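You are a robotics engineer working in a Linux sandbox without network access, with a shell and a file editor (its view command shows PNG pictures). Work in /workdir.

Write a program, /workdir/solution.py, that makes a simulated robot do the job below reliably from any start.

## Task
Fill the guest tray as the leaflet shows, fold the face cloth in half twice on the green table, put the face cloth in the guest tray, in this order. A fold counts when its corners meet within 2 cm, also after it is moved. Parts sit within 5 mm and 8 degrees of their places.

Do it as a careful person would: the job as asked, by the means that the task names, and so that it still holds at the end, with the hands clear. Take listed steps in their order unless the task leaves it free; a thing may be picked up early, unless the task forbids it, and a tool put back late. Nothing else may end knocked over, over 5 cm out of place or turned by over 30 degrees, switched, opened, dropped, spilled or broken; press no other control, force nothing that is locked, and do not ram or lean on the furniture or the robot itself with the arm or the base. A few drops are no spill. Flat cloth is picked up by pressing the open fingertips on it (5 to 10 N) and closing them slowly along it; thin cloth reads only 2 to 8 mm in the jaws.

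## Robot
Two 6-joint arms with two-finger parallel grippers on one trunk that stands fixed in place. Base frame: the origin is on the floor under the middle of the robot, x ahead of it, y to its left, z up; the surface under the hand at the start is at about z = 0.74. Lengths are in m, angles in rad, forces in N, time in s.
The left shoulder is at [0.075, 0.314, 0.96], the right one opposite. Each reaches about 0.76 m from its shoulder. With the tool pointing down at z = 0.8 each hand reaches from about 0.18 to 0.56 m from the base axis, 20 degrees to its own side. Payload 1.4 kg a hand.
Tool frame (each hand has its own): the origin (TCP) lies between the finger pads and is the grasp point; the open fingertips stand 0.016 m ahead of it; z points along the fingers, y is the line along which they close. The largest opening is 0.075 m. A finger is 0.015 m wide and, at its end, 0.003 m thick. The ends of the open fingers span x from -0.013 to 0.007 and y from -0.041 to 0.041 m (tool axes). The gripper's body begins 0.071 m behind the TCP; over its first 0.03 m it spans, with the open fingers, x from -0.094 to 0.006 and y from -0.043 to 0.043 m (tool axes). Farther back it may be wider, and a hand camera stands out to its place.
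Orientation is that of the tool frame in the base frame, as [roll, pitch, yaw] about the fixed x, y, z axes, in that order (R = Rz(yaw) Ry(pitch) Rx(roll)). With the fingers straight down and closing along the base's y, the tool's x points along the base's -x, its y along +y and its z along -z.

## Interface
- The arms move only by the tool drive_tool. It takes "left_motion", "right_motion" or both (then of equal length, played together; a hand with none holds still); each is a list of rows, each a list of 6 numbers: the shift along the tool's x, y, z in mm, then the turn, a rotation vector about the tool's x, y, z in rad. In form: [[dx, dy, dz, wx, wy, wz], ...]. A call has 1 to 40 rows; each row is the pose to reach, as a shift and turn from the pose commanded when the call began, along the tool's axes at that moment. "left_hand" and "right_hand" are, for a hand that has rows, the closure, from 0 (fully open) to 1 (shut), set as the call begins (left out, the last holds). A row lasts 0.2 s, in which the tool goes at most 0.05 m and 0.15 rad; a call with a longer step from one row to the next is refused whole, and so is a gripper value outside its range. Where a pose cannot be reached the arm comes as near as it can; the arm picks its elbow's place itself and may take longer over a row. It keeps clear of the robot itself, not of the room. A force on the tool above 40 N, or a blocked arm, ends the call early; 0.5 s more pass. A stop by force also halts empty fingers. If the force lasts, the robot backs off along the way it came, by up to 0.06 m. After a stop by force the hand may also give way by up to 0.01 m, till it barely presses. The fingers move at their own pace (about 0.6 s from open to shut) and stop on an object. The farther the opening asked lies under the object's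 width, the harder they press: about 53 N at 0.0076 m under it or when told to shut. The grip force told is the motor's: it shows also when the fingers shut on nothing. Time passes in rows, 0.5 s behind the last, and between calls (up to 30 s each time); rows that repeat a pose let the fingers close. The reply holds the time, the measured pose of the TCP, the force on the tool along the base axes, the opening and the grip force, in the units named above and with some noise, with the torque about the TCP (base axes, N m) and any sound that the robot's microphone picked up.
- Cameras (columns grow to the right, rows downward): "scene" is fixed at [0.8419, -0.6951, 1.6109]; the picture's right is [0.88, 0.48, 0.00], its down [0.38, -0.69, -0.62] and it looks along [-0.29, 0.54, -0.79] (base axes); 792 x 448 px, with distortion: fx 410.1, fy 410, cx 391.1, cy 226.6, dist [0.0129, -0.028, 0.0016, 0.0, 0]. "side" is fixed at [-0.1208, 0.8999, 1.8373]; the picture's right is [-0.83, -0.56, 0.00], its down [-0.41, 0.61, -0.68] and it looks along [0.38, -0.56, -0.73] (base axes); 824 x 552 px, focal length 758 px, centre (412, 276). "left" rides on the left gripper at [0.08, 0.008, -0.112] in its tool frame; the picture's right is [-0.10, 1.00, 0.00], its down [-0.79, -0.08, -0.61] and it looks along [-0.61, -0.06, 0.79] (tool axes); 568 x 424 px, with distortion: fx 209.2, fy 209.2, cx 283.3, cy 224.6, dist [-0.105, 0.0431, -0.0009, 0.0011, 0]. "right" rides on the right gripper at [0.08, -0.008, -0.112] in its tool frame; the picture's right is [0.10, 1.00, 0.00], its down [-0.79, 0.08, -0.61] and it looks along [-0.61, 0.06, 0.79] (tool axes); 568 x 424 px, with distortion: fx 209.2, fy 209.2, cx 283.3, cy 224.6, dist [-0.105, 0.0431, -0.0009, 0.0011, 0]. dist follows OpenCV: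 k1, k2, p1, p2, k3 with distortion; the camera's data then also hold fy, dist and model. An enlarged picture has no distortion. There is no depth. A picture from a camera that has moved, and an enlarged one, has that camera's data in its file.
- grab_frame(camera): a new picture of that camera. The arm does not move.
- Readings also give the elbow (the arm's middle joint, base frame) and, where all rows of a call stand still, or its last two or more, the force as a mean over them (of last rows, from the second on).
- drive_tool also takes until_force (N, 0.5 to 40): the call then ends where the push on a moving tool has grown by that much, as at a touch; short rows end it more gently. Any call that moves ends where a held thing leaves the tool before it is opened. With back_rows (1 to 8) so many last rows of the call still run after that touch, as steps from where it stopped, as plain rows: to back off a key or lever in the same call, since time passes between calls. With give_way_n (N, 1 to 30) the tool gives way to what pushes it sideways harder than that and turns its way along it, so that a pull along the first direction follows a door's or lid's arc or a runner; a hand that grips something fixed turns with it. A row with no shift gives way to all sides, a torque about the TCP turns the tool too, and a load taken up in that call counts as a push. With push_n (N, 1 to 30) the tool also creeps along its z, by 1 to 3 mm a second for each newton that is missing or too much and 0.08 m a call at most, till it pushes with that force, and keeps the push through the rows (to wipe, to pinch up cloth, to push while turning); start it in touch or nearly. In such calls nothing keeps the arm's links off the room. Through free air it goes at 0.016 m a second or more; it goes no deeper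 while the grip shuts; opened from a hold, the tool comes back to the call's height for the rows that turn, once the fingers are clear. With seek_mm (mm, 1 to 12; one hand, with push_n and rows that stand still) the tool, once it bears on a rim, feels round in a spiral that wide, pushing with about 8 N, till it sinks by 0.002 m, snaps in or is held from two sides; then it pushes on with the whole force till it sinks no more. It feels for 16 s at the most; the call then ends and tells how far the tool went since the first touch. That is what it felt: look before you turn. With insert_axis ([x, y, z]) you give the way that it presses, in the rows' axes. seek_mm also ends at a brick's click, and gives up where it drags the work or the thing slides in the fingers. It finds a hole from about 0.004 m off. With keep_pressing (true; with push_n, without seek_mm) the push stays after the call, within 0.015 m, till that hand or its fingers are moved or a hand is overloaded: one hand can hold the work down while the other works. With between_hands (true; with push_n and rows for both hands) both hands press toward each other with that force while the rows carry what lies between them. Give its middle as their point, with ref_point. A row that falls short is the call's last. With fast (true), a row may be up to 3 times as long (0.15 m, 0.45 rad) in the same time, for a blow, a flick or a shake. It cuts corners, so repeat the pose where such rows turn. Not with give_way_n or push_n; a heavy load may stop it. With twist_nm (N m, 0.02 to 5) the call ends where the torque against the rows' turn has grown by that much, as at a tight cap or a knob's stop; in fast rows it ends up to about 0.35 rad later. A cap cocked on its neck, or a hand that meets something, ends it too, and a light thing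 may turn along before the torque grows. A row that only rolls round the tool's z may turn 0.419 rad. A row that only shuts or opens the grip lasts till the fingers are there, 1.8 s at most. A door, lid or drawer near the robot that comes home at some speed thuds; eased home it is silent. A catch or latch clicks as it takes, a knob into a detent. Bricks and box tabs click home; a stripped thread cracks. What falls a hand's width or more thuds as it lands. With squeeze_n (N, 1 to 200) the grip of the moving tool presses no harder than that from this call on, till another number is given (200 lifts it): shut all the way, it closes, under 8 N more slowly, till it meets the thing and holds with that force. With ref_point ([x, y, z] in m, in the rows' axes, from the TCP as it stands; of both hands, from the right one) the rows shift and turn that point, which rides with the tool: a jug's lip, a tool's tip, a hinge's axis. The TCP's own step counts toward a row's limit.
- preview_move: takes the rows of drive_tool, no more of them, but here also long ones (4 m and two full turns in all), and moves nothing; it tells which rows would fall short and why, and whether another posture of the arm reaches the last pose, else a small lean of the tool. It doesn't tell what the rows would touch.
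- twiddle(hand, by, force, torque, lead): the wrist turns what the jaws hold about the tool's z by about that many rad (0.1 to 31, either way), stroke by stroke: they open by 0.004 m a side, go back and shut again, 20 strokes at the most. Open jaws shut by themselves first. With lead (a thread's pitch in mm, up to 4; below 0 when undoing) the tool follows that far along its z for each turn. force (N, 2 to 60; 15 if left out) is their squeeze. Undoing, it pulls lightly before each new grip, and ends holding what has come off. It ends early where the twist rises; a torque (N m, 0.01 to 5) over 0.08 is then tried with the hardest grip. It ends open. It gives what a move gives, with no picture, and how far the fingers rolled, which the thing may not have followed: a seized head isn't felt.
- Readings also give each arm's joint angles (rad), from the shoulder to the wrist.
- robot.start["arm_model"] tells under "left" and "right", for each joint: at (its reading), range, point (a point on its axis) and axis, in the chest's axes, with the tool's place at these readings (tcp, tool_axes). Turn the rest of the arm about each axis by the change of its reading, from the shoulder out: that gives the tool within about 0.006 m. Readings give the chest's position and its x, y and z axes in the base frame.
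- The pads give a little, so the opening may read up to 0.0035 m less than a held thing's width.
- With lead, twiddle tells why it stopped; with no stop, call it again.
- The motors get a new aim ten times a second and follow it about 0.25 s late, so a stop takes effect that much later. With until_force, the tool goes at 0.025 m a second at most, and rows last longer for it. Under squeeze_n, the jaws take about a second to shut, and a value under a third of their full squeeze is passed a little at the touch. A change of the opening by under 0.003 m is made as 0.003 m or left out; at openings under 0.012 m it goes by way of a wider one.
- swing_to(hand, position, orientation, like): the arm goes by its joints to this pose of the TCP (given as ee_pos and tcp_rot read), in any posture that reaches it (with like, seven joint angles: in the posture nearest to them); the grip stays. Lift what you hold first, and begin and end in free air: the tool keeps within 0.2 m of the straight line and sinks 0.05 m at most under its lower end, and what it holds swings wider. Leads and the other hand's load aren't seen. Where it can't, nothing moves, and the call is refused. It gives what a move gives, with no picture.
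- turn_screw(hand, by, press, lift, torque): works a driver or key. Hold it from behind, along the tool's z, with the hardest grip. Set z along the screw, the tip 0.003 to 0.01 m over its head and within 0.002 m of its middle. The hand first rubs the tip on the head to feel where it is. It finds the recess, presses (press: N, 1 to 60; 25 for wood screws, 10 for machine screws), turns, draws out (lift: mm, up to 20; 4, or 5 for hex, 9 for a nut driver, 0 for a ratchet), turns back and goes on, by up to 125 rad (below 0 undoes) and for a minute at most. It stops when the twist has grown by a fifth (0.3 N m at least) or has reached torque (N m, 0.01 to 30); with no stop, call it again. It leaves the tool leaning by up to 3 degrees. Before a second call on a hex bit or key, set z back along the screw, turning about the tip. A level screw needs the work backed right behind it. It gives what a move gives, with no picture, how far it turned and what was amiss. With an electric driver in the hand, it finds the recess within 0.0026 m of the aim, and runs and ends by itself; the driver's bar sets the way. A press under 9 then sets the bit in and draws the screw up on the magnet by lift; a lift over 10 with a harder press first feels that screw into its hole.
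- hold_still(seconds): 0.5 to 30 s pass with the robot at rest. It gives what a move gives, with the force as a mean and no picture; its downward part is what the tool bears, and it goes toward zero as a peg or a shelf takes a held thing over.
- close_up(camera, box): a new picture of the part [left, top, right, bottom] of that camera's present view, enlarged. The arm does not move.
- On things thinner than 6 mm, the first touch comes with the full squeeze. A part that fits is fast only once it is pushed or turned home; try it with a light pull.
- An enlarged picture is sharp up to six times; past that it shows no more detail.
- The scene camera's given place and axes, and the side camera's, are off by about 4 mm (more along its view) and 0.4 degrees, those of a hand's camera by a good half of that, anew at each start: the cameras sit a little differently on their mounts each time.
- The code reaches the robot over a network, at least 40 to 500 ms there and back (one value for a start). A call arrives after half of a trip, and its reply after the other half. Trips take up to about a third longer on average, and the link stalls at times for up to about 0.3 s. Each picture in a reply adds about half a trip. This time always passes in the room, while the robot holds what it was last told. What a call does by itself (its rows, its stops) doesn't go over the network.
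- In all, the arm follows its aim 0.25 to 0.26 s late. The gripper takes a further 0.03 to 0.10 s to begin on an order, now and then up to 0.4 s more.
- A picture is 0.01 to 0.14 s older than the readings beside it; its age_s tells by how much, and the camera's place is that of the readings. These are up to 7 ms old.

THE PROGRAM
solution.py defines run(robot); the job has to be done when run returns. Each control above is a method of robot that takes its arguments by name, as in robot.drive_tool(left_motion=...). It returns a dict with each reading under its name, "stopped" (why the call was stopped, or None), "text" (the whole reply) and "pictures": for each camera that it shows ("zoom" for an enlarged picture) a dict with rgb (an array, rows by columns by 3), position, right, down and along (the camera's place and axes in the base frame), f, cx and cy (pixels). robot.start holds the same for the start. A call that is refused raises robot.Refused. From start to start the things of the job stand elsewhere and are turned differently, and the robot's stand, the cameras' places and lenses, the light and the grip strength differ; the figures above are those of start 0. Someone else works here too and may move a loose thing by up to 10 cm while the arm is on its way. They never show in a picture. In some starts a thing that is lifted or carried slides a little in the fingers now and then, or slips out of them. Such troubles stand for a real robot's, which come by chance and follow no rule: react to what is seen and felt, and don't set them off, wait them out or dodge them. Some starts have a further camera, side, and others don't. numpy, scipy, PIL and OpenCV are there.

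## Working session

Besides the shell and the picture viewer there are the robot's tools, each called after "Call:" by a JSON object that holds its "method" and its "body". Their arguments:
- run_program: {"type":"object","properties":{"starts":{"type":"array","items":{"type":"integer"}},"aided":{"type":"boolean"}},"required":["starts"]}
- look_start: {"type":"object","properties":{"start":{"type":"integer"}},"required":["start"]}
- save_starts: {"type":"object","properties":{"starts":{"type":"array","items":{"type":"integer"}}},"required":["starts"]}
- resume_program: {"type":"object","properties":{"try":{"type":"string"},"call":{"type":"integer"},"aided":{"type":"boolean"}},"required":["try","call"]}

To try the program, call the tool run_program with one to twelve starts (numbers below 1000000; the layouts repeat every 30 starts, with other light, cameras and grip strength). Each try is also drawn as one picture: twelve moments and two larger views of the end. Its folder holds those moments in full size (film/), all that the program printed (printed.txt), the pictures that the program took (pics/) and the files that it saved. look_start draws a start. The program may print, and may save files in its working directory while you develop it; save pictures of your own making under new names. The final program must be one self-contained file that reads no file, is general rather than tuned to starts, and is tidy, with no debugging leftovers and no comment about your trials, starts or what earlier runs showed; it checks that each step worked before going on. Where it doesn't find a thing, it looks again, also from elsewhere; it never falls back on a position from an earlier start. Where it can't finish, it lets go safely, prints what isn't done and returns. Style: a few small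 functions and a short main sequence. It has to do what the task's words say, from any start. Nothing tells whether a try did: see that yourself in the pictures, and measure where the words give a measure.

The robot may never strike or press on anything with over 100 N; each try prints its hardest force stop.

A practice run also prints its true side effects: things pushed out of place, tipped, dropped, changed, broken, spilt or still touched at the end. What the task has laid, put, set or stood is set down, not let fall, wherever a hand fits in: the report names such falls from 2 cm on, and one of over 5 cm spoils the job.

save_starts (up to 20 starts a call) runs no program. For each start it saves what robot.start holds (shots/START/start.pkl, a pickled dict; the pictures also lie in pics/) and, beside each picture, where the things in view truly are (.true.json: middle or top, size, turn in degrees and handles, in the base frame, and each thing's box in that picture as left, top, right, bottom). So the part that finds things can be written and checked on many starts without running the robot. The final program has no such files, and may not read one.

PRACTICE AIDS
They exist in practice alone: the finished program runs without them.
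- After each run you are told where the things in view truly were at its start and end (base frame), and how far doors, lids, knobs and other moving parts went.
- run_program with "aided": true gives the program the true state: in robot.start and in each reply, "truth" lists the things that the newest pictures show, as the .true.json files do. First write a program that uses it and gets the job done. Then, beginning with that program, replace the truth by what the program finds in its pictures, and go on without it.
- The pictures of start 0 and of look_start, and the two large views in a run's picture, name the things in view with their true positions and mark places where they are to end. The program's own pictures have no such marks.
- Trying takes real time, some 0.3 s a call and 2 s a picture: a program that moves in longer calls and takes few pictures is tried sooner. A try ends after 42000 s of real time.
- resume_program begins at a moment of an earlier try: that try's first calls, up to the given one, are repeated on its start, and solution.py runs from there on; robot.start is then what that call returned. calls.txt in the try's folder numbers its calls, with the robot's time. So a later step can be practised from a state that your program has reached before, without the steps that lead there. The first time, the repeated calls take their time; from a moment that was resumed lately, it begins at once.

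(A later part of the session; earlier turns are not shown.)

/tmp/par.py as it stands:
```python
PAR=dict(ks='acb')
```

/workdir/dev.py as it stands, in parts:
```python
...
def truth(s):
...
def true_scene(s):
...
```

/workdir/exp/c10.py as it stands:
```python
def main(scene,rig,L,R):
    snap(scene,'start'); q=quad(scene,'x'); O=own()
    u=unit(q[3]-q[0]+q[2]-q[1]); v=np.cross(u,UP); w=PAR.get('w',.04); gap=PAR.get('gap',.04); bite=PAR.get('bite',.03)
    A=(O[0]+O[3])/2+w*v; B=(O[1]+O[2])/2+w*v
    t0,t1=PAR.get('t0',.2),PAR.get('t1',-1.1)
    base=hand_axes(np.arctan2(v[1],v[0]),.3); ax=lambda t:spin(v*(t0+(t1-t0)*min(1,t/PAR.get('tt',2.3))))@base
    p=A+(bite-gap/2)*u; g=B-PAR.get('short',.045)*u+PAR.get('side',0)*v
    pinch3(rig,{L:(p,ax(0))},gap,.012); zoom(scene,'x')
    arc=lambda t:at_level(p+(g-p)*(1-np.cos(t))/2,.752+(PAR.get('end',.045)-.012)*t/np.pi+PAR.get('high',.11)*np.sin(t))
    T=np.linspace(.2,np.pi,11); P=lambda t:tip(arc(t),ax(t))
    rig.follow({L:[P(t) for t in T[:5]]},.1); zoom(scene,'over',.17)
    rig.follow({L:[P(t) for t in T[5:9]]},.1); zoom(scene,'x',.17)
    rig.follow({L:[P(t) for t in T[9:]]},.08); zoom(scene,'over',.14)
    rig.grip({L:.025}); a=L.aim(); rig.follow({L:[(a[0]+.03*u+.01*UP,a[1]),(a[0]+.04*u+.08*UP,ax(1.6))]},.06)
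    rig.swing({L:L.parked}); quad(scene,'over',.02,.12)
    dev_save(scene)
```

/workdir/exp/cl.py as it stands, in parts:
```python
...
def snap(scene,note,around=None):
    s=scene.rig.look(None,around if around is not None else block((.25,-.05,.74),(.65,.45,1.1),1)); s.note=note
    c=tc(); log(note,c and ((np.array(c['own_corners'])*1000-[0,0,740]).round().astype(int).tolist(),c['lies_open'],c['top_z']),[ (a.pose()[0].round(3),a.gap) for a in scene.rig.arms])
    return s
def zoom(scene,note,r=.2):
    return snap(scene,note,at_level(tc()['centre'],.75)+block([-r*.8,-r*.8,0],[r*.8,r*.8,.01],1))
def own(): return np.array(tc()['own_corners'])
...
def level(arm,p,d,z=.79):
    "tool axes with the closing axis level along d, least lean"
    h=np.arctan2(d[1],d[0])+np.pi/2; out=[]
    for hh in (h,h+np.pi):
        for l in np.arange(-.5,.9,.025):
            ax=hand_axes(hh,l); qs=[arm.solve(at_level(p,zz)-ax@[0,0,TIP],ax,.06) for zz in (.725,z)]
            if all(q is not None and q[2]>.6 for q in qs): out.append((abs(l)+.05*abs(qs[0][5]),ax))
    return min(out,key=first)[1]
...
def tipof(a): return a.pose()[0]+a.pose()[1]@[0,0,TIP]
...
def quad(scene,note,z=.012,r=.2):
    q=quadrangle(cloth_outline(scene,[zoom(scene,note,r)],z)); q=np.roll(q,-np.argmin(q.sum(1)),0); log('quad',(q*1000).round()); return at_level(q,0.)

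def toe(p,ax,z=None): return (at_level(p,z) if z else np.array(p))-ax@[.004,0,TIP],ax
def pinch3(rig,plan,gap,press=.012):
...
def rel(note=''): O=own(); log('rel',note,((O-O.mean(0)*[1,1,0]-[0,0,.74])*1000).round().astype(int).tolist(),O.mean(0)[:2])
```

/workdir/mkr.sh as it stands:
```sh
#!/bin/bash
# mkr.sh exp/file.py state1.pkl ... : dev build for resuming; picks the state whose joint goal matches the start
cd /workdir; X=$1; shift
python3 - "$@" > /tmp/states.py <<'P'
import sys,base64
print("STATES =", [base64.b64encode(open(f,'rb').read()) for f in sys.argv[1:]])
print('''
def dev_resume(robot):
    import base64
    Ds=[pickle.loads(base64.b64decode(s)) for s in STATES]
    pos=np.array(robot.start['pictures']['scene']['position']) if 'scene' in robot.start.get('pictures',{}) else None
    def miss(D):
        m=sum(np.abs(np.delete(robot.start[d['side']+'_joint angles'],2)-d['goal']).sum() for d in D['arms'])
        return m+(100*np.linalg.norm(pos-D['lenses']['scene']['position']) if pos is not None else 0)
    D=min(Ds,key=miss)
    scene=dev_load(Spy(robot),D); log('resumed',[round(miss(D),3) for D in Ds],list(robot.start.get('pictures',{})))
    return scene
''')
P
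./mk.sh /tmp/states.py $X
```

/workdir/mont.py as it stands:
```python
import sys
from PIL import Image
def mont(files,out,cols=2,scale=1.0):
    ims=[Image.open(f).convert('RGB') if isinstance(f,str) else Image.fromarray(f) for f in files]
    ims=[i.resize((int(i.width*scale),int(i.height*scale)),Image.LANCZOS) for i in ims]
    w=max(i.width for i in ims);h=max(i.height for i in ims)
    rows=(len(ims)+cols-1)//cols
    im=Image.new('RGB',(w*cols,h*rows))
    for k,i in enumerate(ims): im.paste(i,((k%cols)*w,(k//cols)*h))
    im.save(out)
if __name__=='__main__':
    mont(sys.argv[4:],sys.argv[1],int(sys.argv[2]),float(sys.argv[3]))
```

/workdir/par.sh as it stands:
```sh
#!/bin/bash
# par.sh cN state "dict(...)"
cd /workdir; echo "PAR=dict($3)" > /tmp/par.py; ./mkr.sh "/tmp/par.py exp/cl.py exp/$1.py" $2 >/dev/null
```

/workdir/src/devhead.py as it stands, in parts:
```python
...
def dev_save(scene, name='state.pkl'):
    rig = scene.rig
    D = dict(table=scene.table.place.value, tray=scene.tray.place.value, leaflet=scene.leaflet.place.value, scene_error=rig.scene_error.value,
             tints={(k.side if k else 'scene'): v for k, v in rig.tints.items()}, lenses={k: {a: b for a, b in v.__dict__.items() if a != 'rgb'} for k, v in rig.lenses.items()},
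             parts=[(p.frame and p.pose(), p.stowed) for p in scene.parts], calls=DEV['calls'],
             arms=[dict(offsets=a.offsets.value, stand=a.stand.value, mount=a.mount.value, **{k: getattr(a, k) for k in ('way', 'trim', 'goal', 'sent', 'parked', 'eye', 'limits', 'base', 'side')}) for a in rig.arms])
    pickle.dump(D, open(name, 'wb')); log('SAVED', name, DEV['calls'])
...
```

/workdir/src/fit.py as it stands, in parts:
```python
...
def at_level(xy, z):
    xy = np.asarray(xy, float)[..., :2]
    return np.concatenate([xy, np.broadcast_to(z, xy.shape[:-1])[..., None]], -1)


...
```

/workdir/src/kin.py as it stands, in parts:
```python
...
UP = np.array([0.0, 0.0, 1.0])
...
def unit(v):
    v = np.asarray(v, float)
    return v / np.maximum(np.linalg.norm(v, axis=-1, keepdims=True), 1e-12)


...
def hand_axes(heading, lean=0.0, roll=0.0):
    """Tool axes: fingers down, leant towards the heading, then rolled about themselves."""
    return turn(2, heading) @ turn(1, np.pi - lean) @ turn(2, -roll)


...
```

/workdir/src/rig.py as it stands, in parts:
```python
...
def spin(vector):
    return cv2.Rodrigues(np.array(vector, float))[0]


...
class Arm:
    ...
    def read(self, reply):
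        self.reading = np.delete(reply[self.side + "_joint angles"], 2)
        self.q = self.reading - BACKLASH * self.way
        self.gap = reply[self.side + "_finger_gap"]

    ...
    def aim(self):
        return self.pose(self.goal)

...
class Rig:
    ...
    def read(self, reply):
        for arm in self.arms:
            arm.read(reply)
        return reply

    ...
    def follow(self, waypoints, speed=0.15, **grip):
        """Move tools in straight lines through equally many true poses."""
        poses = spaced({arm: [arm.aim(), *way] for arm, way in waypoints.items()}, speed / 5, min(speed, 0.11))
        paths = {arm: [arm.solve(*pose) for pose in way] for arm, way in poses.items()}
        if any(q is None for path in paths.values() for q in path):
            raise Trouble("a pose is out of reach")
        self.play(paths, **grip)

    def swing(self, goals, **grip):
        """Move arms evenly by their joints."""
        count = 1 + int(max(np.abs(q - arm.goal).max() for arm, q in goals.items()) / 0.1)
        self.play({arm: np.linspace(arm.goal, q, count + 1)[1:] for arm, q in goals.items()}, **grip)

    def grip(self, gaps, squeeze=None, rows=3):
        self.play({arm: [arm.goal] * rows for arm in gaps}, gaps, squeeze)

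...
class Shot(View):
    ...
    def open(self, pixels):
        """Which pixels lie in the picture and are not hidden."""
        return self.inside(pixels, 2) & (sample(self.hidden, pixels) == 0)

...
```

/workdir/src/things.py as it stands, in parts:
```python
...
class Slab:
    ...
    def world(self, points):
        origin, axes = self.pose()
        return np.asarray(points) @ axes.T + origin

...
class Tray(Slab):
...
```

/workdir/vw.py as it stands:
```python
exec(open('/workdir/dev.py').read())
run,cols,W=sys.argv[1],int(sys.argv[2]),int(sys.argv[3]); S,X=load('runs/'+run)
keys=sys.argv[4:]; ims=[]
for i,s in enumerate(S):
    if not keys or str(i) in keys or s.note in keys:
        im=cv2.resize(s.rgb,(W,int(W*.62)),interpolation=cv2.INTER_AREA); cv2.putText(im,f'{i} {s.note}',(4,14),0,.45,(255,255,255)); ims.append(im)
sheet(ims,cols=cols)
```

Call:
{"method": "resume_program", "body": {"try": "028_start0", "call": 312, "aided": true}}

```text
start 0: the program ran to its end; ended at 654 s after 54 calls; force stops 0; side effects: none; picture: runs/030_start0/film.png
truly, at the start (base frame, m): guest tray middle [0.494, -0.181, 0.753], turned 104.0 degrees; round soap dish middle [0.315, 0.438, 0.751], turned 122.0 degrees; round honey soap middle [0.547, 0.342, 0.754], turned -68.0 degrees; hand salve pot middle [0.645, 0.225, 0.761], turned -125.0 degrees; votive candle middle [0.38, 0.326, 0.765], turned -129.0 degrees; lip balm tube middle [0.373, 0.241, 0.773], turned -109.0 degrees; face cloth middle [0.483, 0.064, 0.763], its own corners [[0.505, 0.058, 0.743], [0.509, -0.043, 0.747], [0.458, 0.081, 0.798], [0.541, 0.178, 0.743]], 24% lying open; green table top [0.61, 0.05, 0.74], turned -90.0 degrees; guest tray top [0.545,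 -0.169, 0.746], turned 104.0 degrees
truly, at the end (base frame, m): guest tray middle [0.494, -0.181, 0.753], turned 104.0 degrees; round soap dish middle [0.412, -0.264, 0.757], turned -18.0 degrees; round honey soap middle [0.413, -0.264, 0.766], turned -157.0 degrees; hand salve pot middle [0.368, -0.19, 0.767], turned -153.0 degrees; votive candle middle [0.397, -0.129, 0.771], turned 158.0 degrees; lip balm tube middle [0.425, -0.19, 0.779], turned 177.0 degrees; face cloth middle [0.396, 0.203, 0.752], its own corners [[0.317, 0.146, 0.759], [0.323, 0.149, 0.743], [0.332, 0.137, 0.75], [0.33, 0.127, 0.756]], 27% lying open; green table top [0.61, 0.05, 0.74], turned -90.0 degrees; guest tray top [0.545, -0.169, 0.746], turned 104.0 degrees
```

```bash
cd /workdir && grep -E 'rel|>>|shut|SAVED|Trouble' runs/030_start0/log.txt | cut -c1-150; python3 vw.py 030_start0 3 360 over
```

```text
[c313 t0 p0] rel  [[-3, 11, 25], [-1, 10, 3], [0, -6, 3], [5, -15, 11]] [0.3262, 0.138]
[c319 t589 p2] shut 0.0143 [0.3444, 0.1619, 0.7466]
[c321 t589 p4] rel a pinched [[-9, 16, 31], [-4, 1, 3], [3, -7, 26], [9, -11, 24]] [0.3278, 0.1397]
[c323 t591 p5] rel low [[-11, 18, 71], [3, -4, 3], [1, -5, 67], [8, -10, 66]] [0.3355, 0.1358]
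[c326 t593 p7] rel down [[-8, 16, 34], [-6, 3, 3], [3, -7, 30], [10, -12, 30]] [0.3278, 0.139]
[c330 t599 p8] rel laid [[-4, 10, 36], [-6, 13, 3], [3, -8, 27], [8, -17, 34]] [0.3192, 0.1465]
[c337 t615 p10] shut 0.0139 [0.3675, 0.1865, 0.7488]
[c339 t615 p12] rel c pinched [[15, 7, 50], [-23, 16, 5], [-4, -9, 32], [13, -15, 43]] [0.3412, 0.1468]
[c341 t617 p13] rel low [[16, 13, 92], [-25, 7, 3], [-3, -11, 48], [13, -9, 84]] [0.3242, 0.142]
[c344 t620 p15] rel down [[16, 11, 57], [-19, 4, 3], [-10, -4, 29], [13, -11, 49]] [0.318, 0.147]
[c348 t629 p16] rel laid [[-3, 8, 37], [-4, 6, 3], [0, 0, 24], [7, -13, 29]] [0.331, 0.1342]
[c355 t644 p18] shut 0.009 [0.3584, 0.1579, 0.7475]
[c357 t644 p20] rel b pinched [[4, 12, 55], [-22, -13, 3], [7, 4, 31], [13, -4, 48]] [0.3505, 0.1518]
[c359 t645 p21] rel low [[7, 12, 94], [-35, -12, 3], [10, 3, 72], [17, -4, 88]] [0.3378, 0.1408]
[c362 t647 p23] rel down [[6, 11, 59], [-30, -11, 3], [9, 2, 37], [16, -4, 53]] [0.3332, 0.1415]
[c366 t653 p24] rel laid [[-9, 6, 19], [-3, 9, 3], [7, -3, 10], [5, -13, 16]] [0.3255, 0.1397]
```

View /workdir/v/s.png

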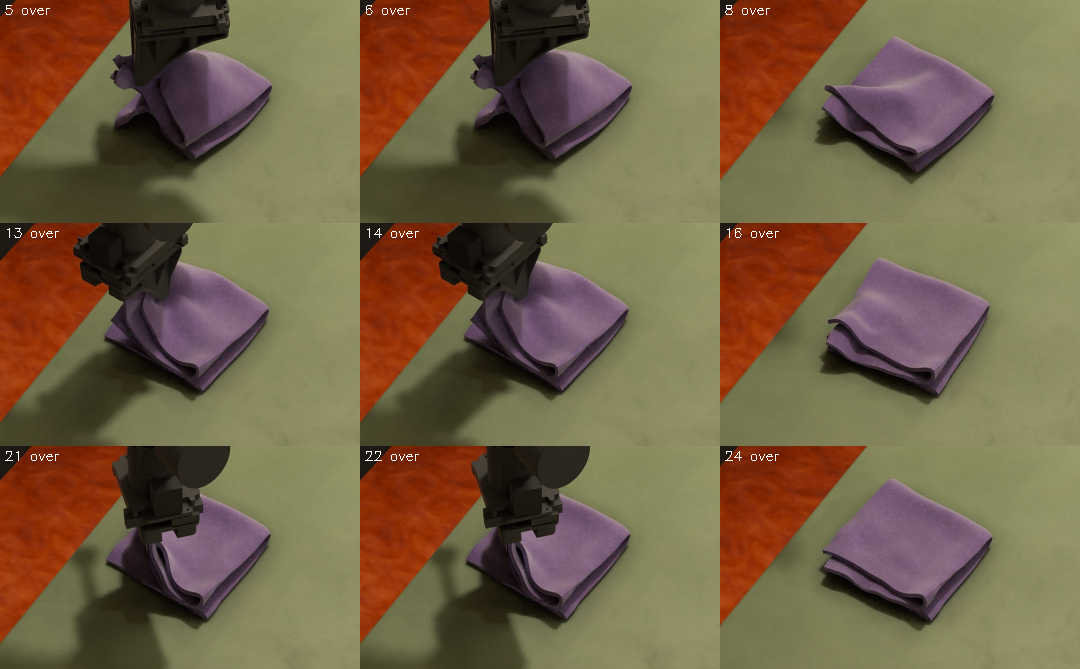

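```bash
cd /workdir
cat > exp/c14.py <<'E'
def main(scene,rig,L,R):
    snap(scene,'start'); rel(); q0=quad(scene,'x',.02,.12)
    for k in PAR['ks']:
        q=quad(scene,'x',.02,.12); e=own().mean(0); c=q.mean(0); n=unit((c-e)*[1,1,0]); u=unit(q[3]-q[0]); v=np.cross(u,UP); s=(q[2]+q[3])/2
        p,d,gap,tilt=dict(e=(c-.01*v,u,.075,0),f=(c,np.cross(n,UP),.075,0),g=(s-.025*u-.01*v,u,.075,.35),h=(e+.055*u+.012*v,-v,.06,.5),i=(c,n,.075,0))[k]
        ax=spin(np.cross(UP,d)*tilt)@level(L,p,d)
        pinch3(rig,{L:(p,ax)},gap,.018-.02*tilt); zoom(scene,'x',.14); rel(k+' pinched')
        rig.follow({L:[toe(p,ax,.81)]},.08); zoom(scene,'over',.14); rel('low')
        if own()[:,2].min()>.745 or k in 'egi':
            rig.follow({L:[toe(p,ax,.87),toe(p-.1*n,ax,.87)]},.08); zoom(scene,'over',.2); rel('up')
            h=.87-own()[:,2].min()+.745
            rig.follow({L:[toe(p-.1*n,ax,max(h,.78)),toe(p-.04*n,ax,max(h-.02,.76))]},.08)
        else: zoom(scene,'over',.14)
        rig.follow({L:[toe(p,ax,.75)]*2},.08); zoom(scene,'x',.14); rel('down')
        rig.follow({L:[toe(p,ax,.75+.02*tilt)]*4},gaps={L:.075}); rig.follow({L:[toe(p+.05*tilt*d,ax,.82)]},.1)
        rig.swing({L:L.parked}); zoom(scene,'over',.12); rel('laid')
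E
./par.sh c14 runs/028_start0/fold2.pkl "ks='fehg'" && python3 dry.py 028_start0 7 2
```

```text
[c394 t89 p33] rel laid [[-3, 11, 25], [-1, 10, 3], [0, -6, 3], [5, -15, 11]] [0.3262, 0.138]
[c394 t89 p33] real time 2 cpu 2
```

Call:
{"method": "resume_program", "body": {"try": "028_start0", "call": 312, "aided": true}}

```text
start 0: the program ran to its end; ended at 644 s after 46 calls; force stops 1, the hardest at 44 N; side effects: none; picture: runs/031_start0/film.png
truly, at the start (base frame, m): guest tray middle [0.494, -0.181, 0.753], turned 104.0 degrees; round soap dish middle [0.315, 0.438, 0.751], turned 122.0 degrees; round honey soap middle [0.547, 0.342, 0.754], turned -68.0 degrees; hand salve pot middle [0.645, 0.225, 0.761], turned -125.0 degrees; votive candle middle [0.38, 0.326, 0.765], turned -129.0 degrees; lip balm tube middle [0.373, 0.241, 0.773], turned -109.0 degrees; face cloth middle [0.483, 0.064, 0.763], its own corners [[0.505, 0.058, 0.743], [0.509, -0.043, 0.747], [0.458, 0.081, 0.798], [0.541, 0.178, 0.743]], 24% lying open; green table top [0.61, 0.05, 0.74], turned -90.0 degrees; guest tray top [0.545, -0.169, 0.746], turned 104.0 degrees
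truly, at the end (base frame, m): guest tray middle [0.494, -0.181, 0.753], turned 104.0 degrees; round soap dish middle [0.412, -0.264, 0.757], turned -18.0 degrees; round honey soap middle [0.413, -0.264, 0.766], turned -157.0 degrees; hand salve pot middle [0.368, -0.19, 0.767], turned -153.0 degrees; votive candle middle [0.397, -0.129, 0.771], turned 158.0 degrees; lip balm tube middle [0.425, -0.19, 0.779], turned 177.0 degrees; face cloth middle [0.393, 0.2, 0.754], its own corners [[0.321, 0.146, 0.762], [0.322, 0.144, 0.743], [0.319, 0.132, 0.745], [0.326, 0.123, 0.753]], 25% lying open; green table top [0.61, 0.05, 0.74], turned -90.0 degrees; guest tray top [0.545, -0.169, 0.746], turned 104.0 degrees
 1638, in play
    _play(self,paths,*a,**k)
    ~~~~~^^^^^^^^^^^^^^^^^^^
  File "solution.py", line 340, in play
    raise Trouble("the move was cut short")
<run_path>.Trouble: the move was cut short
```

```bash
cd /workdir && grep -E 'rel|>>|shut|SAVED|^Trouble' runs/031_start0/log.txt | cut -c1-150; python3 vw.py 031_start0 6 250 over
```

```text
[c313 t0 p0] rel  [[-3, 11, 25], [-1, 10, 3], [0, -6, 3], [5, -15, 11]] [0.3262, 0.138]
[c321 t590 p3] shut 0.0152 [0.4109, 0.1886, 0.7484]
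[c323 t590 p5] rel f pinched [[0, 10, 31], [-4, 11, 3], [-2, -6, 3], [6, -14, 8]] [0.332, 0.1292]
[c325 t592 p6] rel low [[-5, 9, 60], [1, 9, 26], [-2, -5, 33], [5, -14, 43]] [0.3385, 0.1337]
[c327 t595 p7] rel up [[-5, 7, 120], [0, 10, 86], [-1, -5, 92], [5, -13, 102]] [0.2568, 0.0805]
[c330 t600 p8] rel down [[2, 5, 27], [-2, 14, 3], [-5, -4, 3], [4, -15, 8]] [0.3218, 0.146]
[c334 t606 p9] rel laid [[2, 4, 26], [-4, 13, 3], [-3, -5, 3], [4, -14, 6]] [0.3228, 0.1415]
[c340 t618 p11] shut 0.0226 [0.3903, 0.1882, 0.7495]
[c342 t618 p13] rel e pinched [[4, 1, 25], [-5, 15, 6], [-5, -3, 3], [6, -12, 5]] [0.3295, 0.1512]
[c344 t621 p14] rel low [[5, -5, 78], [-5, 14, 51], [-5, 0, 44], [5, -9, 46]] [0.3335, 0.153]
[c346 t624 p15] rel up [[4, -5, 137], [-4, 15, 110], [-4, 0, 103], [4, -9, 104]] [0.249, 0.1003]
[c349 t628 p16] rel down [[8, -7, 35], [-4, 15, 6], [-7, 1, 3], [2, -8, 4]] [0.3288, 0.1502]
[c353 t635 p17] rel laid [[-1, 10, 22], [0, 8, 3], [-3, -4, 5], [4, -13, 13]] [0.322, 0.1362]
[c357 t643 p18]   >> stops so far: 1, the hardest at 44 N
[c357 t643 p18]   >> stopped in row 6 (left hand): the force on the tool passed its limit at 44 N (the readings are from after the stop); the commande
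[c358 t644 p18]   >> stops so far: 1, the hardest at 44 N
    pinch3(rig,{L:(p,ax)},gap,.018-.02*tilt); zoom(scene,'x',.14); rel(k+' pinched')
```

View /workdir/v/s.png

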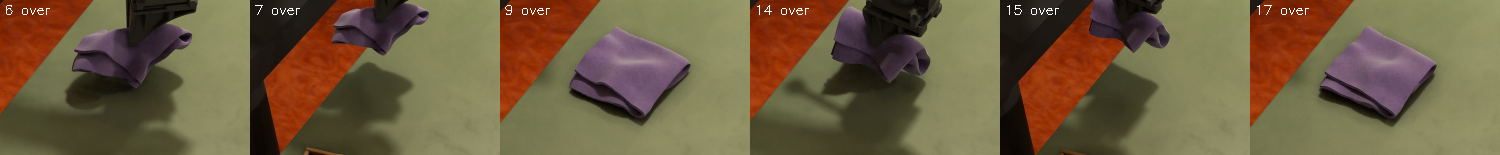

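```bash
cd /workdir
cat > exp/c13.py <<'E'
def main(scene,rig,L,R):
    snap(scene,'start'); q=quad(scene,'x'); O=own()
    u=unit(q[3]-q[0]+q[2]-q[1]); v=np.cross(u,UP)
    c=O.mean(0)+PAR.get('w',.066)*v; p=c+PAR.get('off',0)*u
    base=hand_axes(np.arctan2(v[1],v[0]),.1); ax=lambda t:spin(-v*t)@base
    pinch3(rig,{L:(p,ax(0))},PAR.get('gap',.06),PAR.get('press',.012))
    for t1 in PAR['t1']:
        p=tipof(L)
        rig.follow({L:[toe((p+c)/2,ax(0),.85),toe(c,ax(0),.925),toe(c-.14*u,ax(0),.925)]},.12); zoom(scene,'x',.22); rel('hang')
        rig.follow({L:[toe(c+s*u,ax(t*t1),z) for s,t,z in ((-.11,0,.89),(-.05,.2,.86),(.0,.5,.82),(.04,.9,.78),(.055,1.,.762))]},.1); zoom(scene,'x',.14); rel('down')
        rig.follow({L:[toe(c+.105*u,ax(t1),.76)]},.08); zoom(scene,'over',.14); rel('dragged')
    rig.grip({L:.03}); a=L.aim(); rig.follow({L:[(a[0]-.03*a[1][:,2],a[1]),(a[0]+.04*u+.08*UP,ax(.6))]},.08)
    rig.swing({L:L.parked}); q=quad(scene,'over',.02,.12); rel('laid'); dev_save(scene)
E
./par.sh c13 runs/019_start0/fold1.pkl "t1=(1.,.5,1.1),w=.055" && python3 dry.py 023_start0 1 1; grep flat runs/018_start0/log.txt | cut -c1-140
```

```text
[c325 t44 p13] real time 1 cpu 2

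[c254 t481 p4] flat [[[584, -13, 3], [613, 283, 3], [321, 293, 10], [295, 13, 3]], 0.98, 0.751] [[[0.257, 0.357, 1.06], 0.0298], [[0.253, -0
[c254 t481 p4] SAVED flat.pkl 254
```

Call:
{"method": "resume_program", "body": {"try": "019_start0", "call": 293, "aided": true}}

```text
start 0: the program ran to its end; ended at 593 s after 30 calls; force stops 0; side effects: none; picture: runs/032_start0/film.png
truly, at the start (base frame, m): guest tray middle [0.494, -0.181, 0.753], turned 104.0 degrees; round soap dish middle [0.315, 0.438, 0.751], turned 122.0 degrees; round honey soap middle [0.547, 0.342, 0.754], turned -68.0 degrees; hand salve pot middle [0.645, 0.225, 0.761], turned -125.0 degrees; votive candle middle [0.38, 0.326, 0.765], turned -129.0 degrees; lip balm tube middle [0.373, 0.241, 0.773], turned -109.0 degrees; face cloth middle [0.483, 0.064, 0.763], its own corners [[0.505, 0.058, 0.743], [0.509, -0.043, 0.747], [0.458, 0.081, 0.798], [0.541, 0.178, 0.743]], 24% lying open; green table top [0.61, 0.05, 0.74], turned -90.0 degrees; guest tray top [0.545, -0.169, 0.746], turned 104.0 degrees
truly, at the end (base frame, m): guest tray middle [0.494, -0.181, 0.753], turned 104.0 degrees; round soap dish middle [0.412, -0.264, 0.757], turned -18.0 degrees; round honey soap middle [0.413, -0.264, 0.766], turned -157.0 degrees; hand salve pot middle [0.368, -0.19, 0.767], turned -153.0 degrees; votive candle middle [0.397, -0.129, 0.771], turned 158.0 degrees; lip balm tube middle [0.425, -0.19, 0.779], turned 177.0 degrees; face cloth middle [0.401, 0.197, 0.753], its own corners [[0.318, 0.142, 0.761], [0.339, 0.184, 0.743], [0.331, 0.141, 0.743], [0.336, 0.1, 0.745]], 30% lying open; green table top [0.61, 0.05, 0.74], turned -90.0 degrees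; guest tray top [0.545, -0.169, 0.746], turned 104.0 degrees
```

```bash
cd /workdir && grep -E 'rel|>>|shut|SAVED|^Trouble' runs/032_start0/log.txt | cut -c1-150; python3 vw.py 032_start0 4 330 over
```

```text
[c300 t555 p2] shut 0.013 [0.3873, 0.1521, 0.7446]
[c303 t560 p4] rel hang [[-1, -32, 59], [0, 29, 78], [-3, 14, 65], [5, -11, 37]] [0.3253, 0.032]
[c305 t564 p5] rel down [[-7, -9, 20], [7, 33, 2], [-1, 5, 3], [1, -29, 3]] [0.318, 0.105]
[c307 t565 p6] rel dragged [[-5, -4, 20], [-2, 22, 3], [1, 7, 3], [5, -26, 3]] [0.3278, 0.1418]
[c309 t570 p7] rel hang [[-12, -31, 62], [12, 41, 78], [-3, 10, 65], [4, -21, 32]] [0.3232, 0.0348]
[c311 t574 p8] rel down [[-13, -7, 15], [12, 41, 3], [-1, 5, 3], [2, -39, 4]] [0.3145, 0.103]
[c313 t576 p9] rel dragged [[-12, -4, 16], [8, 35, 2], [0, 6, 3], [3, -36, 4]] [0.3228, 0.1482]
[c315 t580 p10] rel hang [[-17, -29, 61], [15, 42, 75], [1, 10, 54], [2, -24, 23]] [0.3252, 0.0265]
[c317 t584 p11] rel down [[-13, 1, 20], [9, 43, 3], [1, -1, 3], [4, -42, 5]] [0.3212, 0.0965]
[c319 t586 p12] rel dragged [[-12, 1, 20], [8, 42, 3], [0, -1, 3], [5, -42, 6]] [0.3313, 0.142]
[c323 t593 p13] rel laid [[-13, 0, 21], [8, 42, 3], [0, -1, 3], [5, -42, 5]] [0.331, 0.1417]
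[c323 t593 p13] SAVED state.pkl 323
```

View /workdir/v/s.png

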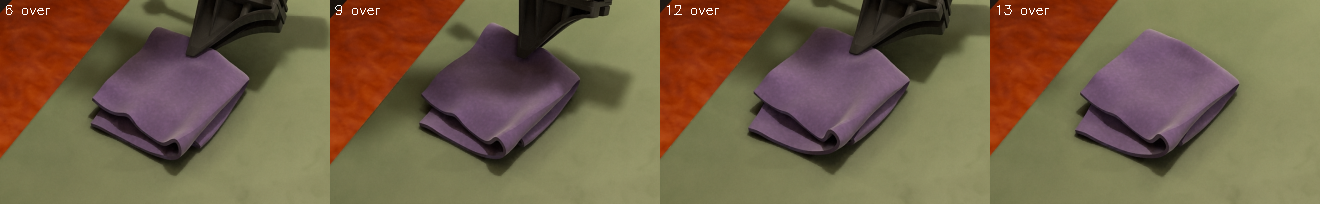

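```bash
cd /workdir
python3 - <<'E'
s=open('exp/c10.py').read()
s=s.replace("at_level(p+(g-p)*(1-np.cos(t))/2,","at_level(p+(g-p)*(1-np.cos(t))/2-v*np.interp(t,[1.2,2.5,np.pi],[0,PAR.get('swerve',.05),0]),")
s=s.replace("T=np.linspace(.2,np.pi,11)","T=np.linspace(.2,np.pi,15)").replace("T[:5]","T[:8]").replace("T[5:9]","T[8:12]").replace("T[9:]","T[12:]").replace("zoom(scene,'x',.17)","zoom(scene,'over',.17)")
open('exp/c10.py','w').write(s)
E
./par.sh c10 runs/019_start0/fold1.pkl "w=.06,end=.035,short=.05" && python3 dry.py 023_start0 1 2
```

```text
[c314 t25 p8] SAVED state.pkl 314
[c314 t25 p8] real time 1 cpu 1
```

Call:
{"method": "resume_program", "body": {"try": "019_start0", "call": 293, "aided": true}}

```text
start 0: the program ran to its end; ended at 576 s after 20 calls; force stops 0; side effects: none; picture: runs/033_start0/film.png
truly, at the start (base frame, m): guest tray middle [0.494, -0.181, 0.753], turned 104.0 degrees; round soap dish middle [0.315, 0.438, 0.751], turned 122.0 degrees; round honey soap middle [0.547, 0.342, 0.754], turned -68.0 degrees; hand salve pot middle [0.645, 0.225, 0.761], turned -125.0 degrees; votive candle middle [0.38, 0.326, 0.765], turned -129.0 degrees; lip balm tube middle [0.373, 0.241, 0.773], turned -109.0 degrees; face cloth middle [0.483, 0.064, 0.763], its own corners [[0.505, 0.058, 0.743], [0.509, -0.043, 0.747], [0.458, 0.081, 0.798], [0.541, 0.178, 0.743]], 24% lying open; green table top [0.61, 0.05, 0.74], turned -90.0 degrees; guest tray top [0.545, -0.169, 0.746], turned 104.0 degrees
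truly, at the end (base frame, m): guest tray middle [0.494, -0.181, 0.753], turned 104.0 degrees; round soap dish middle [0.412, -0.264, 0.757], turned -18.0 degrees; round honey soap middle [0.413, -0.264, 0.766], turned -157.0 degrees; hand salve pot middle [0.368, -0.19, 0.767], turned -153.0 degrees; votive candle middle [0.397, -0.129, 0.771], turned 158.0 degrees; lip balm tube middle [0.425, -0.19, 0.779], turned 177.0 degrees; face cloth middle [0.394, 0.152, 0.746], its own corners [[0.317, 0.013, 0.753], [0.339, 0.295, 0.759], [0.339, 0.301, 0.746], [0.317, 0.012, 0.743]], 50% lying open; green table top [0.61, 0.05, 0.74], turned -90.0 degrees; guest tray top [0.545, -0.169, 0.746], turned 104.0 degrees
```

```bash
cd /workdir && grep -E 'over|>>|shut' runs/033_start0/log.txt | cut -c1-130; python3 vw.py 033_start0 4 350 over
```

```text
[c301 t560 p2] shut 0.0 [0.3846, 0.0168, 0.7455]
[c305 t565 p5] over [[[317, 13, 13], [339, 295, 19], [339, 301, 6], [317, 12, 3]], 0.5, 0.759] [[[0.365, 0.159, 0.881], 0.0], [[0.
[c307 t567 p6] over [[[317, 13, 13], [339, 295, 19], [339, 301, 6], [317, 12, 3]], 0.5, 0.759] [[[0.341, 0.242, 0.839], 0.0], [[0.
[c309 t569 p7] over [[[317, 13, 13], [339, 295, 19], [339, 301, 6], [317, 12, 3]], 0.5, 0.759] [[[0.394, 0.261, 0.781], 0.0], [[0.
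[c313 t576 p8] over [[[317, 13, 13], [339, 295, 19], [339, 301, 6], [317, 12, 3]], 0.5, 0.759] [[[0.26, 0.357, 1.062], 0.0251], [[
```

View /workdir/v/s.png

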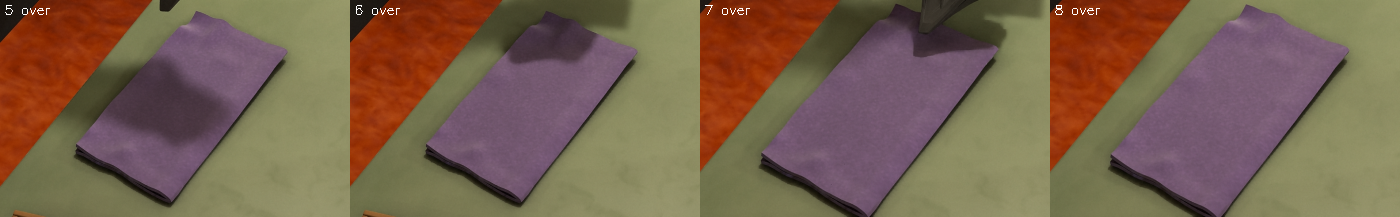

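```bash
cd /workdir && ./par.sh c10 runs/019_start0/fold1.pkl "w=.06,end=.035,short=.055,t0=.08,gap=.05,bite=.038" && sed -i 's/gap,.012); zoom(scene,.x.)/gap,.016); zoom(scene,"x")/' exp/c10.py solution.py && python3 dry.py 023_start0 1 1
```

```text
[c314 t25 p8] real time 0 cpu 1
```

Call:
{"method": "resume_program", "body": {"try": "019_start0", "call": 293, "aided": true}}

```text
start 0: the program ran to its end; ended at 573 s after 20 calls; force stops 0; side effects: none; picture: runs/034_start0/film.png
truly, at the start (base frame, m): guest tray middle [0.494, -0.181, 0.753], turned 104.0 degrees; round soap dish middle [0.315, 0.438, 0.751], turned 122.0 degrees; round honey soap middle [0.547, 0.342, 0.754], turned -68.0 degrees; hand salve pot middle [0.645, 0.225, 0.761], turned -125.0 degrees; votive candle middle [0.38, 0.326, 0.765], turned -129.0 degrees; lip balm tube middle [0.373, 0.241, 0.773], turned -109.0 degrees; face cloth middle [0.483, 0.064, 0.763], its own corners [[0.505, 0.058, 0.743], [0.509, -0.043, 0.747], [0.458, 0.081, 0.798], [0.541, 0.178, 0.743]], 24% lying open; green table top [0.61, 0.05, 0.74], turned -90.0 degrees; guest tray top [0.545, -0.169, 0.746], turned 104.0 degrees
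truly, at the end (base frame, m): guest tray middle [0.494, -0.181, 0.753], turned 104.0 degrees; round soap dish middle [0.412, -0.264, 0.757], turned -18.0 degrees; round honey soap middle [0.413, -0.264, 0.766], turned -157.0 degrees; hand salve pot middle [0.368, -0.19, 0.767], turned -153.0 degrees; votive candle middle [0.397, -0.129, 0.771], turned 158.0 degrees; lip balm tube middle [0.425, -0.19, 0.779], turned 177.0 degrees; face cloth middle [0.392, 0.216, 0.756], its own corners [[0.346, 0.295, 0.758], [0.336, 0.283, 0.755], [0.336, 0.286, 0.744], [0.343, 0.28, 0.768]], 25% lying open; green table top [0.61, 0.05, 0.74], turned -90.0 degrees; guest tray top [0.545, -0.169, 0.746], turned 104.0 degrees
```

```bash
cd /workdir && grep -E 'over|>>|shut|pressed' runs/034_start0/log.txt | cut -c1-130; python3 vw.py 034_start0 4 350 over
```

```text
[c299 t553 p1] pressed [0.3767, 0.0253] [0.3795, 0.0262, 0.7432] [-1.6, 0.8, 11.2]
[c301 t558 p2] shut 0.0109 [0.384, 0.0345, 0.7445]
[c305 t562 p5] over [[[311, 158, 138], [337, 279, 20], [336, 286, 6], [319, 132, 141]], 0.28, 0.904] [[[0.367, 0.159, 0.88], 0.007
[c307 t564 p6] over [[[291, 242, 77], [337, 279, 20], [336, 286, 6], [295, 207, 102]], 0.26, 0.844] [[[0.341, 0.238, 0.838], 0.006
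[c309 t566 p7] over [[[339, 259, 45], [337, 279, 20], [336, 286, 7], [347, 235, 56]], 0.24, 0.796] [[[0.393, 0.257, 0.78], 0.0068]
[c313 t573 p8] over [[[346, 295, 18], [336, 283, 15], [336, 286, 4], [343, 280, 28]], 0.25, 0.796] [[[0.26, 0.356, 1.062], 0.0248]
```

View /workdir/v/s.png

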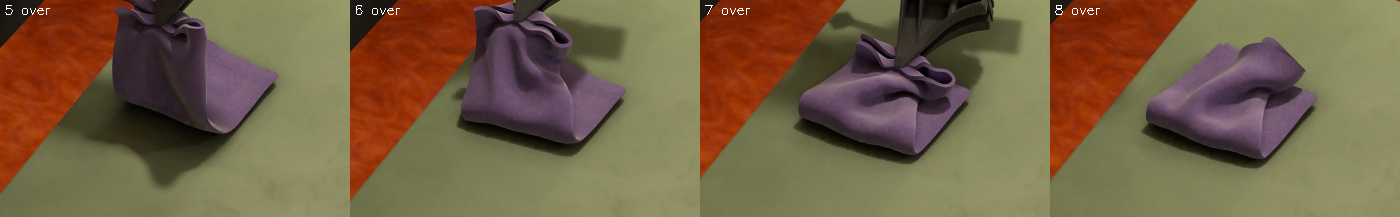

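```bash
cd /workdir && ./par.sh c10 runs/019_start0/fold1.pkl "w=.067,end=.035,short=.058,t0=.08,gap=.05,bite=.038,swerve=0,high=.115"
```

```text
(no output)
```

Call:
{"method": "resume_program", "body": {"try": "019_start0", "call": 293, "aided": true}}

```text
start 0: the program ran to its end; ended at 578 s after 20 calls; force stops 0; side effects: none; picture: runs/035_start0/film.png
truly, at the start (base frame, m): guest tray middle [0.494, -0.181, 0.753], turned 104.0 degrees; round soap dish middle [0.315, 0.438, 0.751], turned 122.0 degrees; round honey soap middle [0.547, 0.342, 0.754], turned -68.0 degrees; hand salve pot middle [0.645, 0.225, 0.761], turned -125.0 degrees; votive candle middle [0.38, 0.326, 0.765], turned -129.0 degrees; lip balm tube middle [0.373, 0.241, 0.773], turned -109.0 degrees; face cloth middle [0.483, 0.064, 0.763], its own corners [[0.505, 0.058, 0.743], [0.509, -0.043, 0.747], [0.458, 0.081, 0.798], [0.541, 0.178, 0.743]], 24% lying open; green table top [0.61, 0.05, 0.74], turned -90.0 degrees; guest tray top [0.545, -0.169, 0.746], turned 104.0 degrees
truly, at the end (base frame, m): guest tray middle [0.494, -0.181, 0.753], turned 104.0 degrees; round soap dish middle [0.412, -0.264, 0.757], turned -18.0 degrees; round honey soap middle [0.413, -0.264, 0.766], turned -157.0 degrees; hand salve pot middle [0.368, -0.19, 0.767], turned -153.0 degrees; votive candle middle [0.397, -0.129, 0.771], turned 158.0 degrees; lip balm tube middle [0.425, -0.19, 0.779], turned 177.0 degrees; face cloth middle [0.4, 0.213, 0.754], its own corners [[0.358, 0.299, 0.751], [0.336, 0.28, 0.756], [0.336, 0.284, 0.744], [0.348, 0.283, 0.765]], 27% lying open; green table top [0.61, 0.05, 0.74], turned -90.0 degrees; guest tray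 top [0.545, -0.169, 0.746], turned 104.0 degrees
```

```bash
cd /workdir && grep -E 'over|>>|shut|pressed' runs/035_start0/log.txt | cut -c1-130; python3 vw.py 035_start0 4 350 over
```

```text
[c299 t553 p1] pressed [0.3837, 0.0248] [0.3874, 0.0254, 0.7439] [-1.0, 1.5, 8.6]
[c301 t558 p2] shut 0.0096 [0.3929, 0.0337, 0.7447]
[c305 t562 p5] over [[[327, 155, 140], [337, 277, 20], [336, 283, 6], [332, 127, 139]], 0.27, 0.907] [[[0.392, 0.157, 0.886], 0.00
[c307 t564 p6] over [[[332, 228, 90], [337, 277, 20], [336, 283, 6], [336, 203, 92]], 0.25, 0.861] [[[0.397, 0.231, 0.842], 0.0071
[c309 t566 p7] over [[[350, 273, 41], [337, 277, 21], [336, 284, 6], [340, 245, 47]], 0.25, 0.807] [[[0.399, 0.251, 0.78], 0.0071]
[c313 t578 p8] over [[[358, 299, 11], [336, 280, 16], [336, 284, 4], [348, 283, 25]], 0.27, 0.784] [[[0.261, 0.358, 1.066], 0.0251
```

View /workdir/v/s.png

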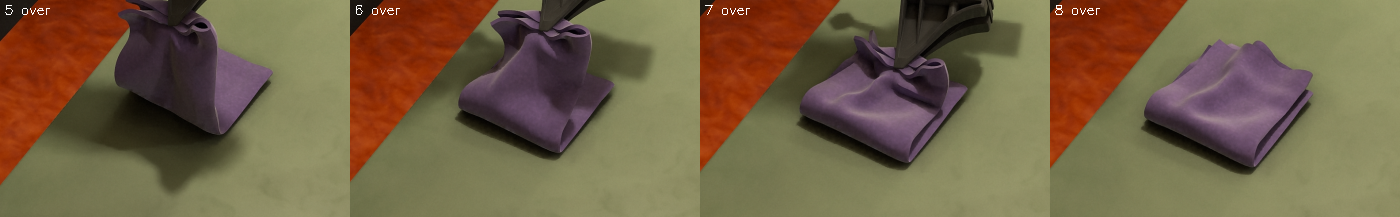

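```bash
cd /workdir
python3 - <<'E'
exec(open('/workdir/dev.py').read())
for s in range(30):
    sc=true_scene(s); T=truth(s); c=sc.tray.world(Tray.corners); c=c[c[:,1].argmax()]
    r=lambda v:np.round(np.array(v)*100).astype(int).tolist()
    print(s,'cam',r(sc.rig.lenses['scene'].position),'tab',r(sc.table.place.value[:2]),'traytop',r(c[:2]),'bay',r(sc.tray.world([0,-.052,0])[:2]),int(T['tray']['yaw']),'leaf',r(sc.leaflet.place.value),'cl',r(T['cloth']['c'][:2]))
E
```

```text
0 cam [84, -70, 161] tab [61, 5] traytop [62, -4] bay [54, -17] 104 leaf [84, -5, 0] cl [48, 6]
1 cam [119, 49, 158] tab [56, -5] traytop [56, -15] bay [37, -30] -80 leaf [75, -16, -7] cl [44, 1]
2 cam [109, -48, 165] tab [61, 10] traytop [65, 0] bay [57, -13] 103 leaf [84, 0, 0] cl [52, 18]
3 cam [111, 65, 156] tab [61, -5] traytop [38, -10] bay [48, -22] 176 leaf [84, -15, 0] cl [45, 5]
4 cam [80, -86, 148] tab [56, 0] traytop [63, -7] bay [42, -18] -89 leaf [79, -10, 0] cl [44, 6]
5 cam [122, -52, 157] tab [61, 0] traytop [61, -9] bay [56, -23] 116 leaf [84, -10, 0] cl [49, 6]
6 cam [15, -37, 178] tab [66, 5] traytop [42, -1] bay [50, -14] 168 leaf [89, -5, 0] cl [54, 11]
7 cam [88, 84, 163] tab [61, 5] traytop [61, -5] bay [45, -22] -70 leaf [84, -5, 0] cl [55, 8]
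8 cam [111, -73, 162] tab [66, -10] traytop [40, -16] bay [60, -30] 82 leaf [89, -20, 0] cl [54, -4]
9 cam [51, -90, 146] tab [56, 0] traytop [41, -5] bay [46, -28] 40 leaf [79, -10, 0] cl [44, 6]
10 cam [124, -31, 168] tab [61, 0] traytop [40, -7] bay [46, -30] -13 leaf [84, -10, 0] cl [53, 8]
11 cam [142, -17, 192] tab [51, 10] traytop [48, 4] bay [33, -14] -67 leaf [70, 15, 5] cl [39, 21]
12 cam [131, 36, 203] tab [56, 0] traytop [34, -6] bay [41, -19] -108 leaf [79, -10, 0] cl [41, 7]
13 cam [114, -41, 171] tab [61, 0] traytop [62, -16] bay [43, -30] -80 leaf [84, -10, 0] cl [44, 3]
14 cam [78, -67, 175] tab [51, -10] traytop [31, -24] bay [39, -37] -104 leaf [74, -20, 0] cl [36, -7]
15 cam [123, -54, 149] tab [61, 5] traytop [50, 0] bay [54, -14] 151 leaf [84, -5, 0] cl [47, 13]
16 cam [21, 62, 178] tab [56, 5] traytop [33, -8] bay [53, -22] 82 leaf [79, -5, 0] cl [49, 15]
17 cam [23, 55, 181] tab [66, -5] traytop [68, -11] bay [47, -22] -90 leaf [89, -15, 0] cl [50, 5]
18 cam [25, -92, 143] tab [56, -5] traytop [30, -13] bay [49, -27] 81 leaf [75, -6, 5] cl [43, 3]
19 cam [124, -40, 163] tab [56, -5] traytop [55, -15] bay [35, -28] -85 leaf [79, -15, 0] cl [46, -3]
20 cam [100, -69, 153] tab [66, 10] traytop [60, 3] bay [51, -9] -175 leaf [89, 0, 0] cl [54, 16]
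21 cam [122, -54, 165] tab [61, -10] traytop [57, -17] bay [41, -34] -70 leaf [84, -20, 0] cl [47, 2]
22 cam [13, 59, 178] tab [61, 0] traytop [32, -6] bay [42, -17] -91 leaf [84, -10, 0] cl [49, 6]
23 cam [117, -62, 154] tab [56, -5] traytop [34, -13] bay [40, -26] -110 leaf [79, -15, 0] cl [43, 6]
24 cam [124, 12, 173] tab [56, 5] traytop [58, -3] bay [53, -18] 116 leaf [79, -5, 0] cl [44, 11]
25 cam [123, -63, 156] tab [61, -10] traytop [50, -15] bay [51, -31] 139 leaf [84, -20, 0] cl [49, -4]
26 cam [96, 48, 176] tab [51, 5] traytop [25, -6] bay [42, -24] 71 leaf [72, -1, -10] cl [41, 10]
27 cam [1, -31, 179] tab [61, 0] traytop [48, -6] bay [44, -30] 15 leaf [84, -10, 0] cl [50, 8]
28 cam [126, -11, 167] tab [56, 10] traytop [55, 1] bay [49, -13] 111 leaf [79, 0, 0] cl [41, 15]
29 cam [120, -19, 169] tab [51, -5] traytop [55, -13] bay [38, -29] -73 leaf [74, -15, 0] cl [36, 5]
```

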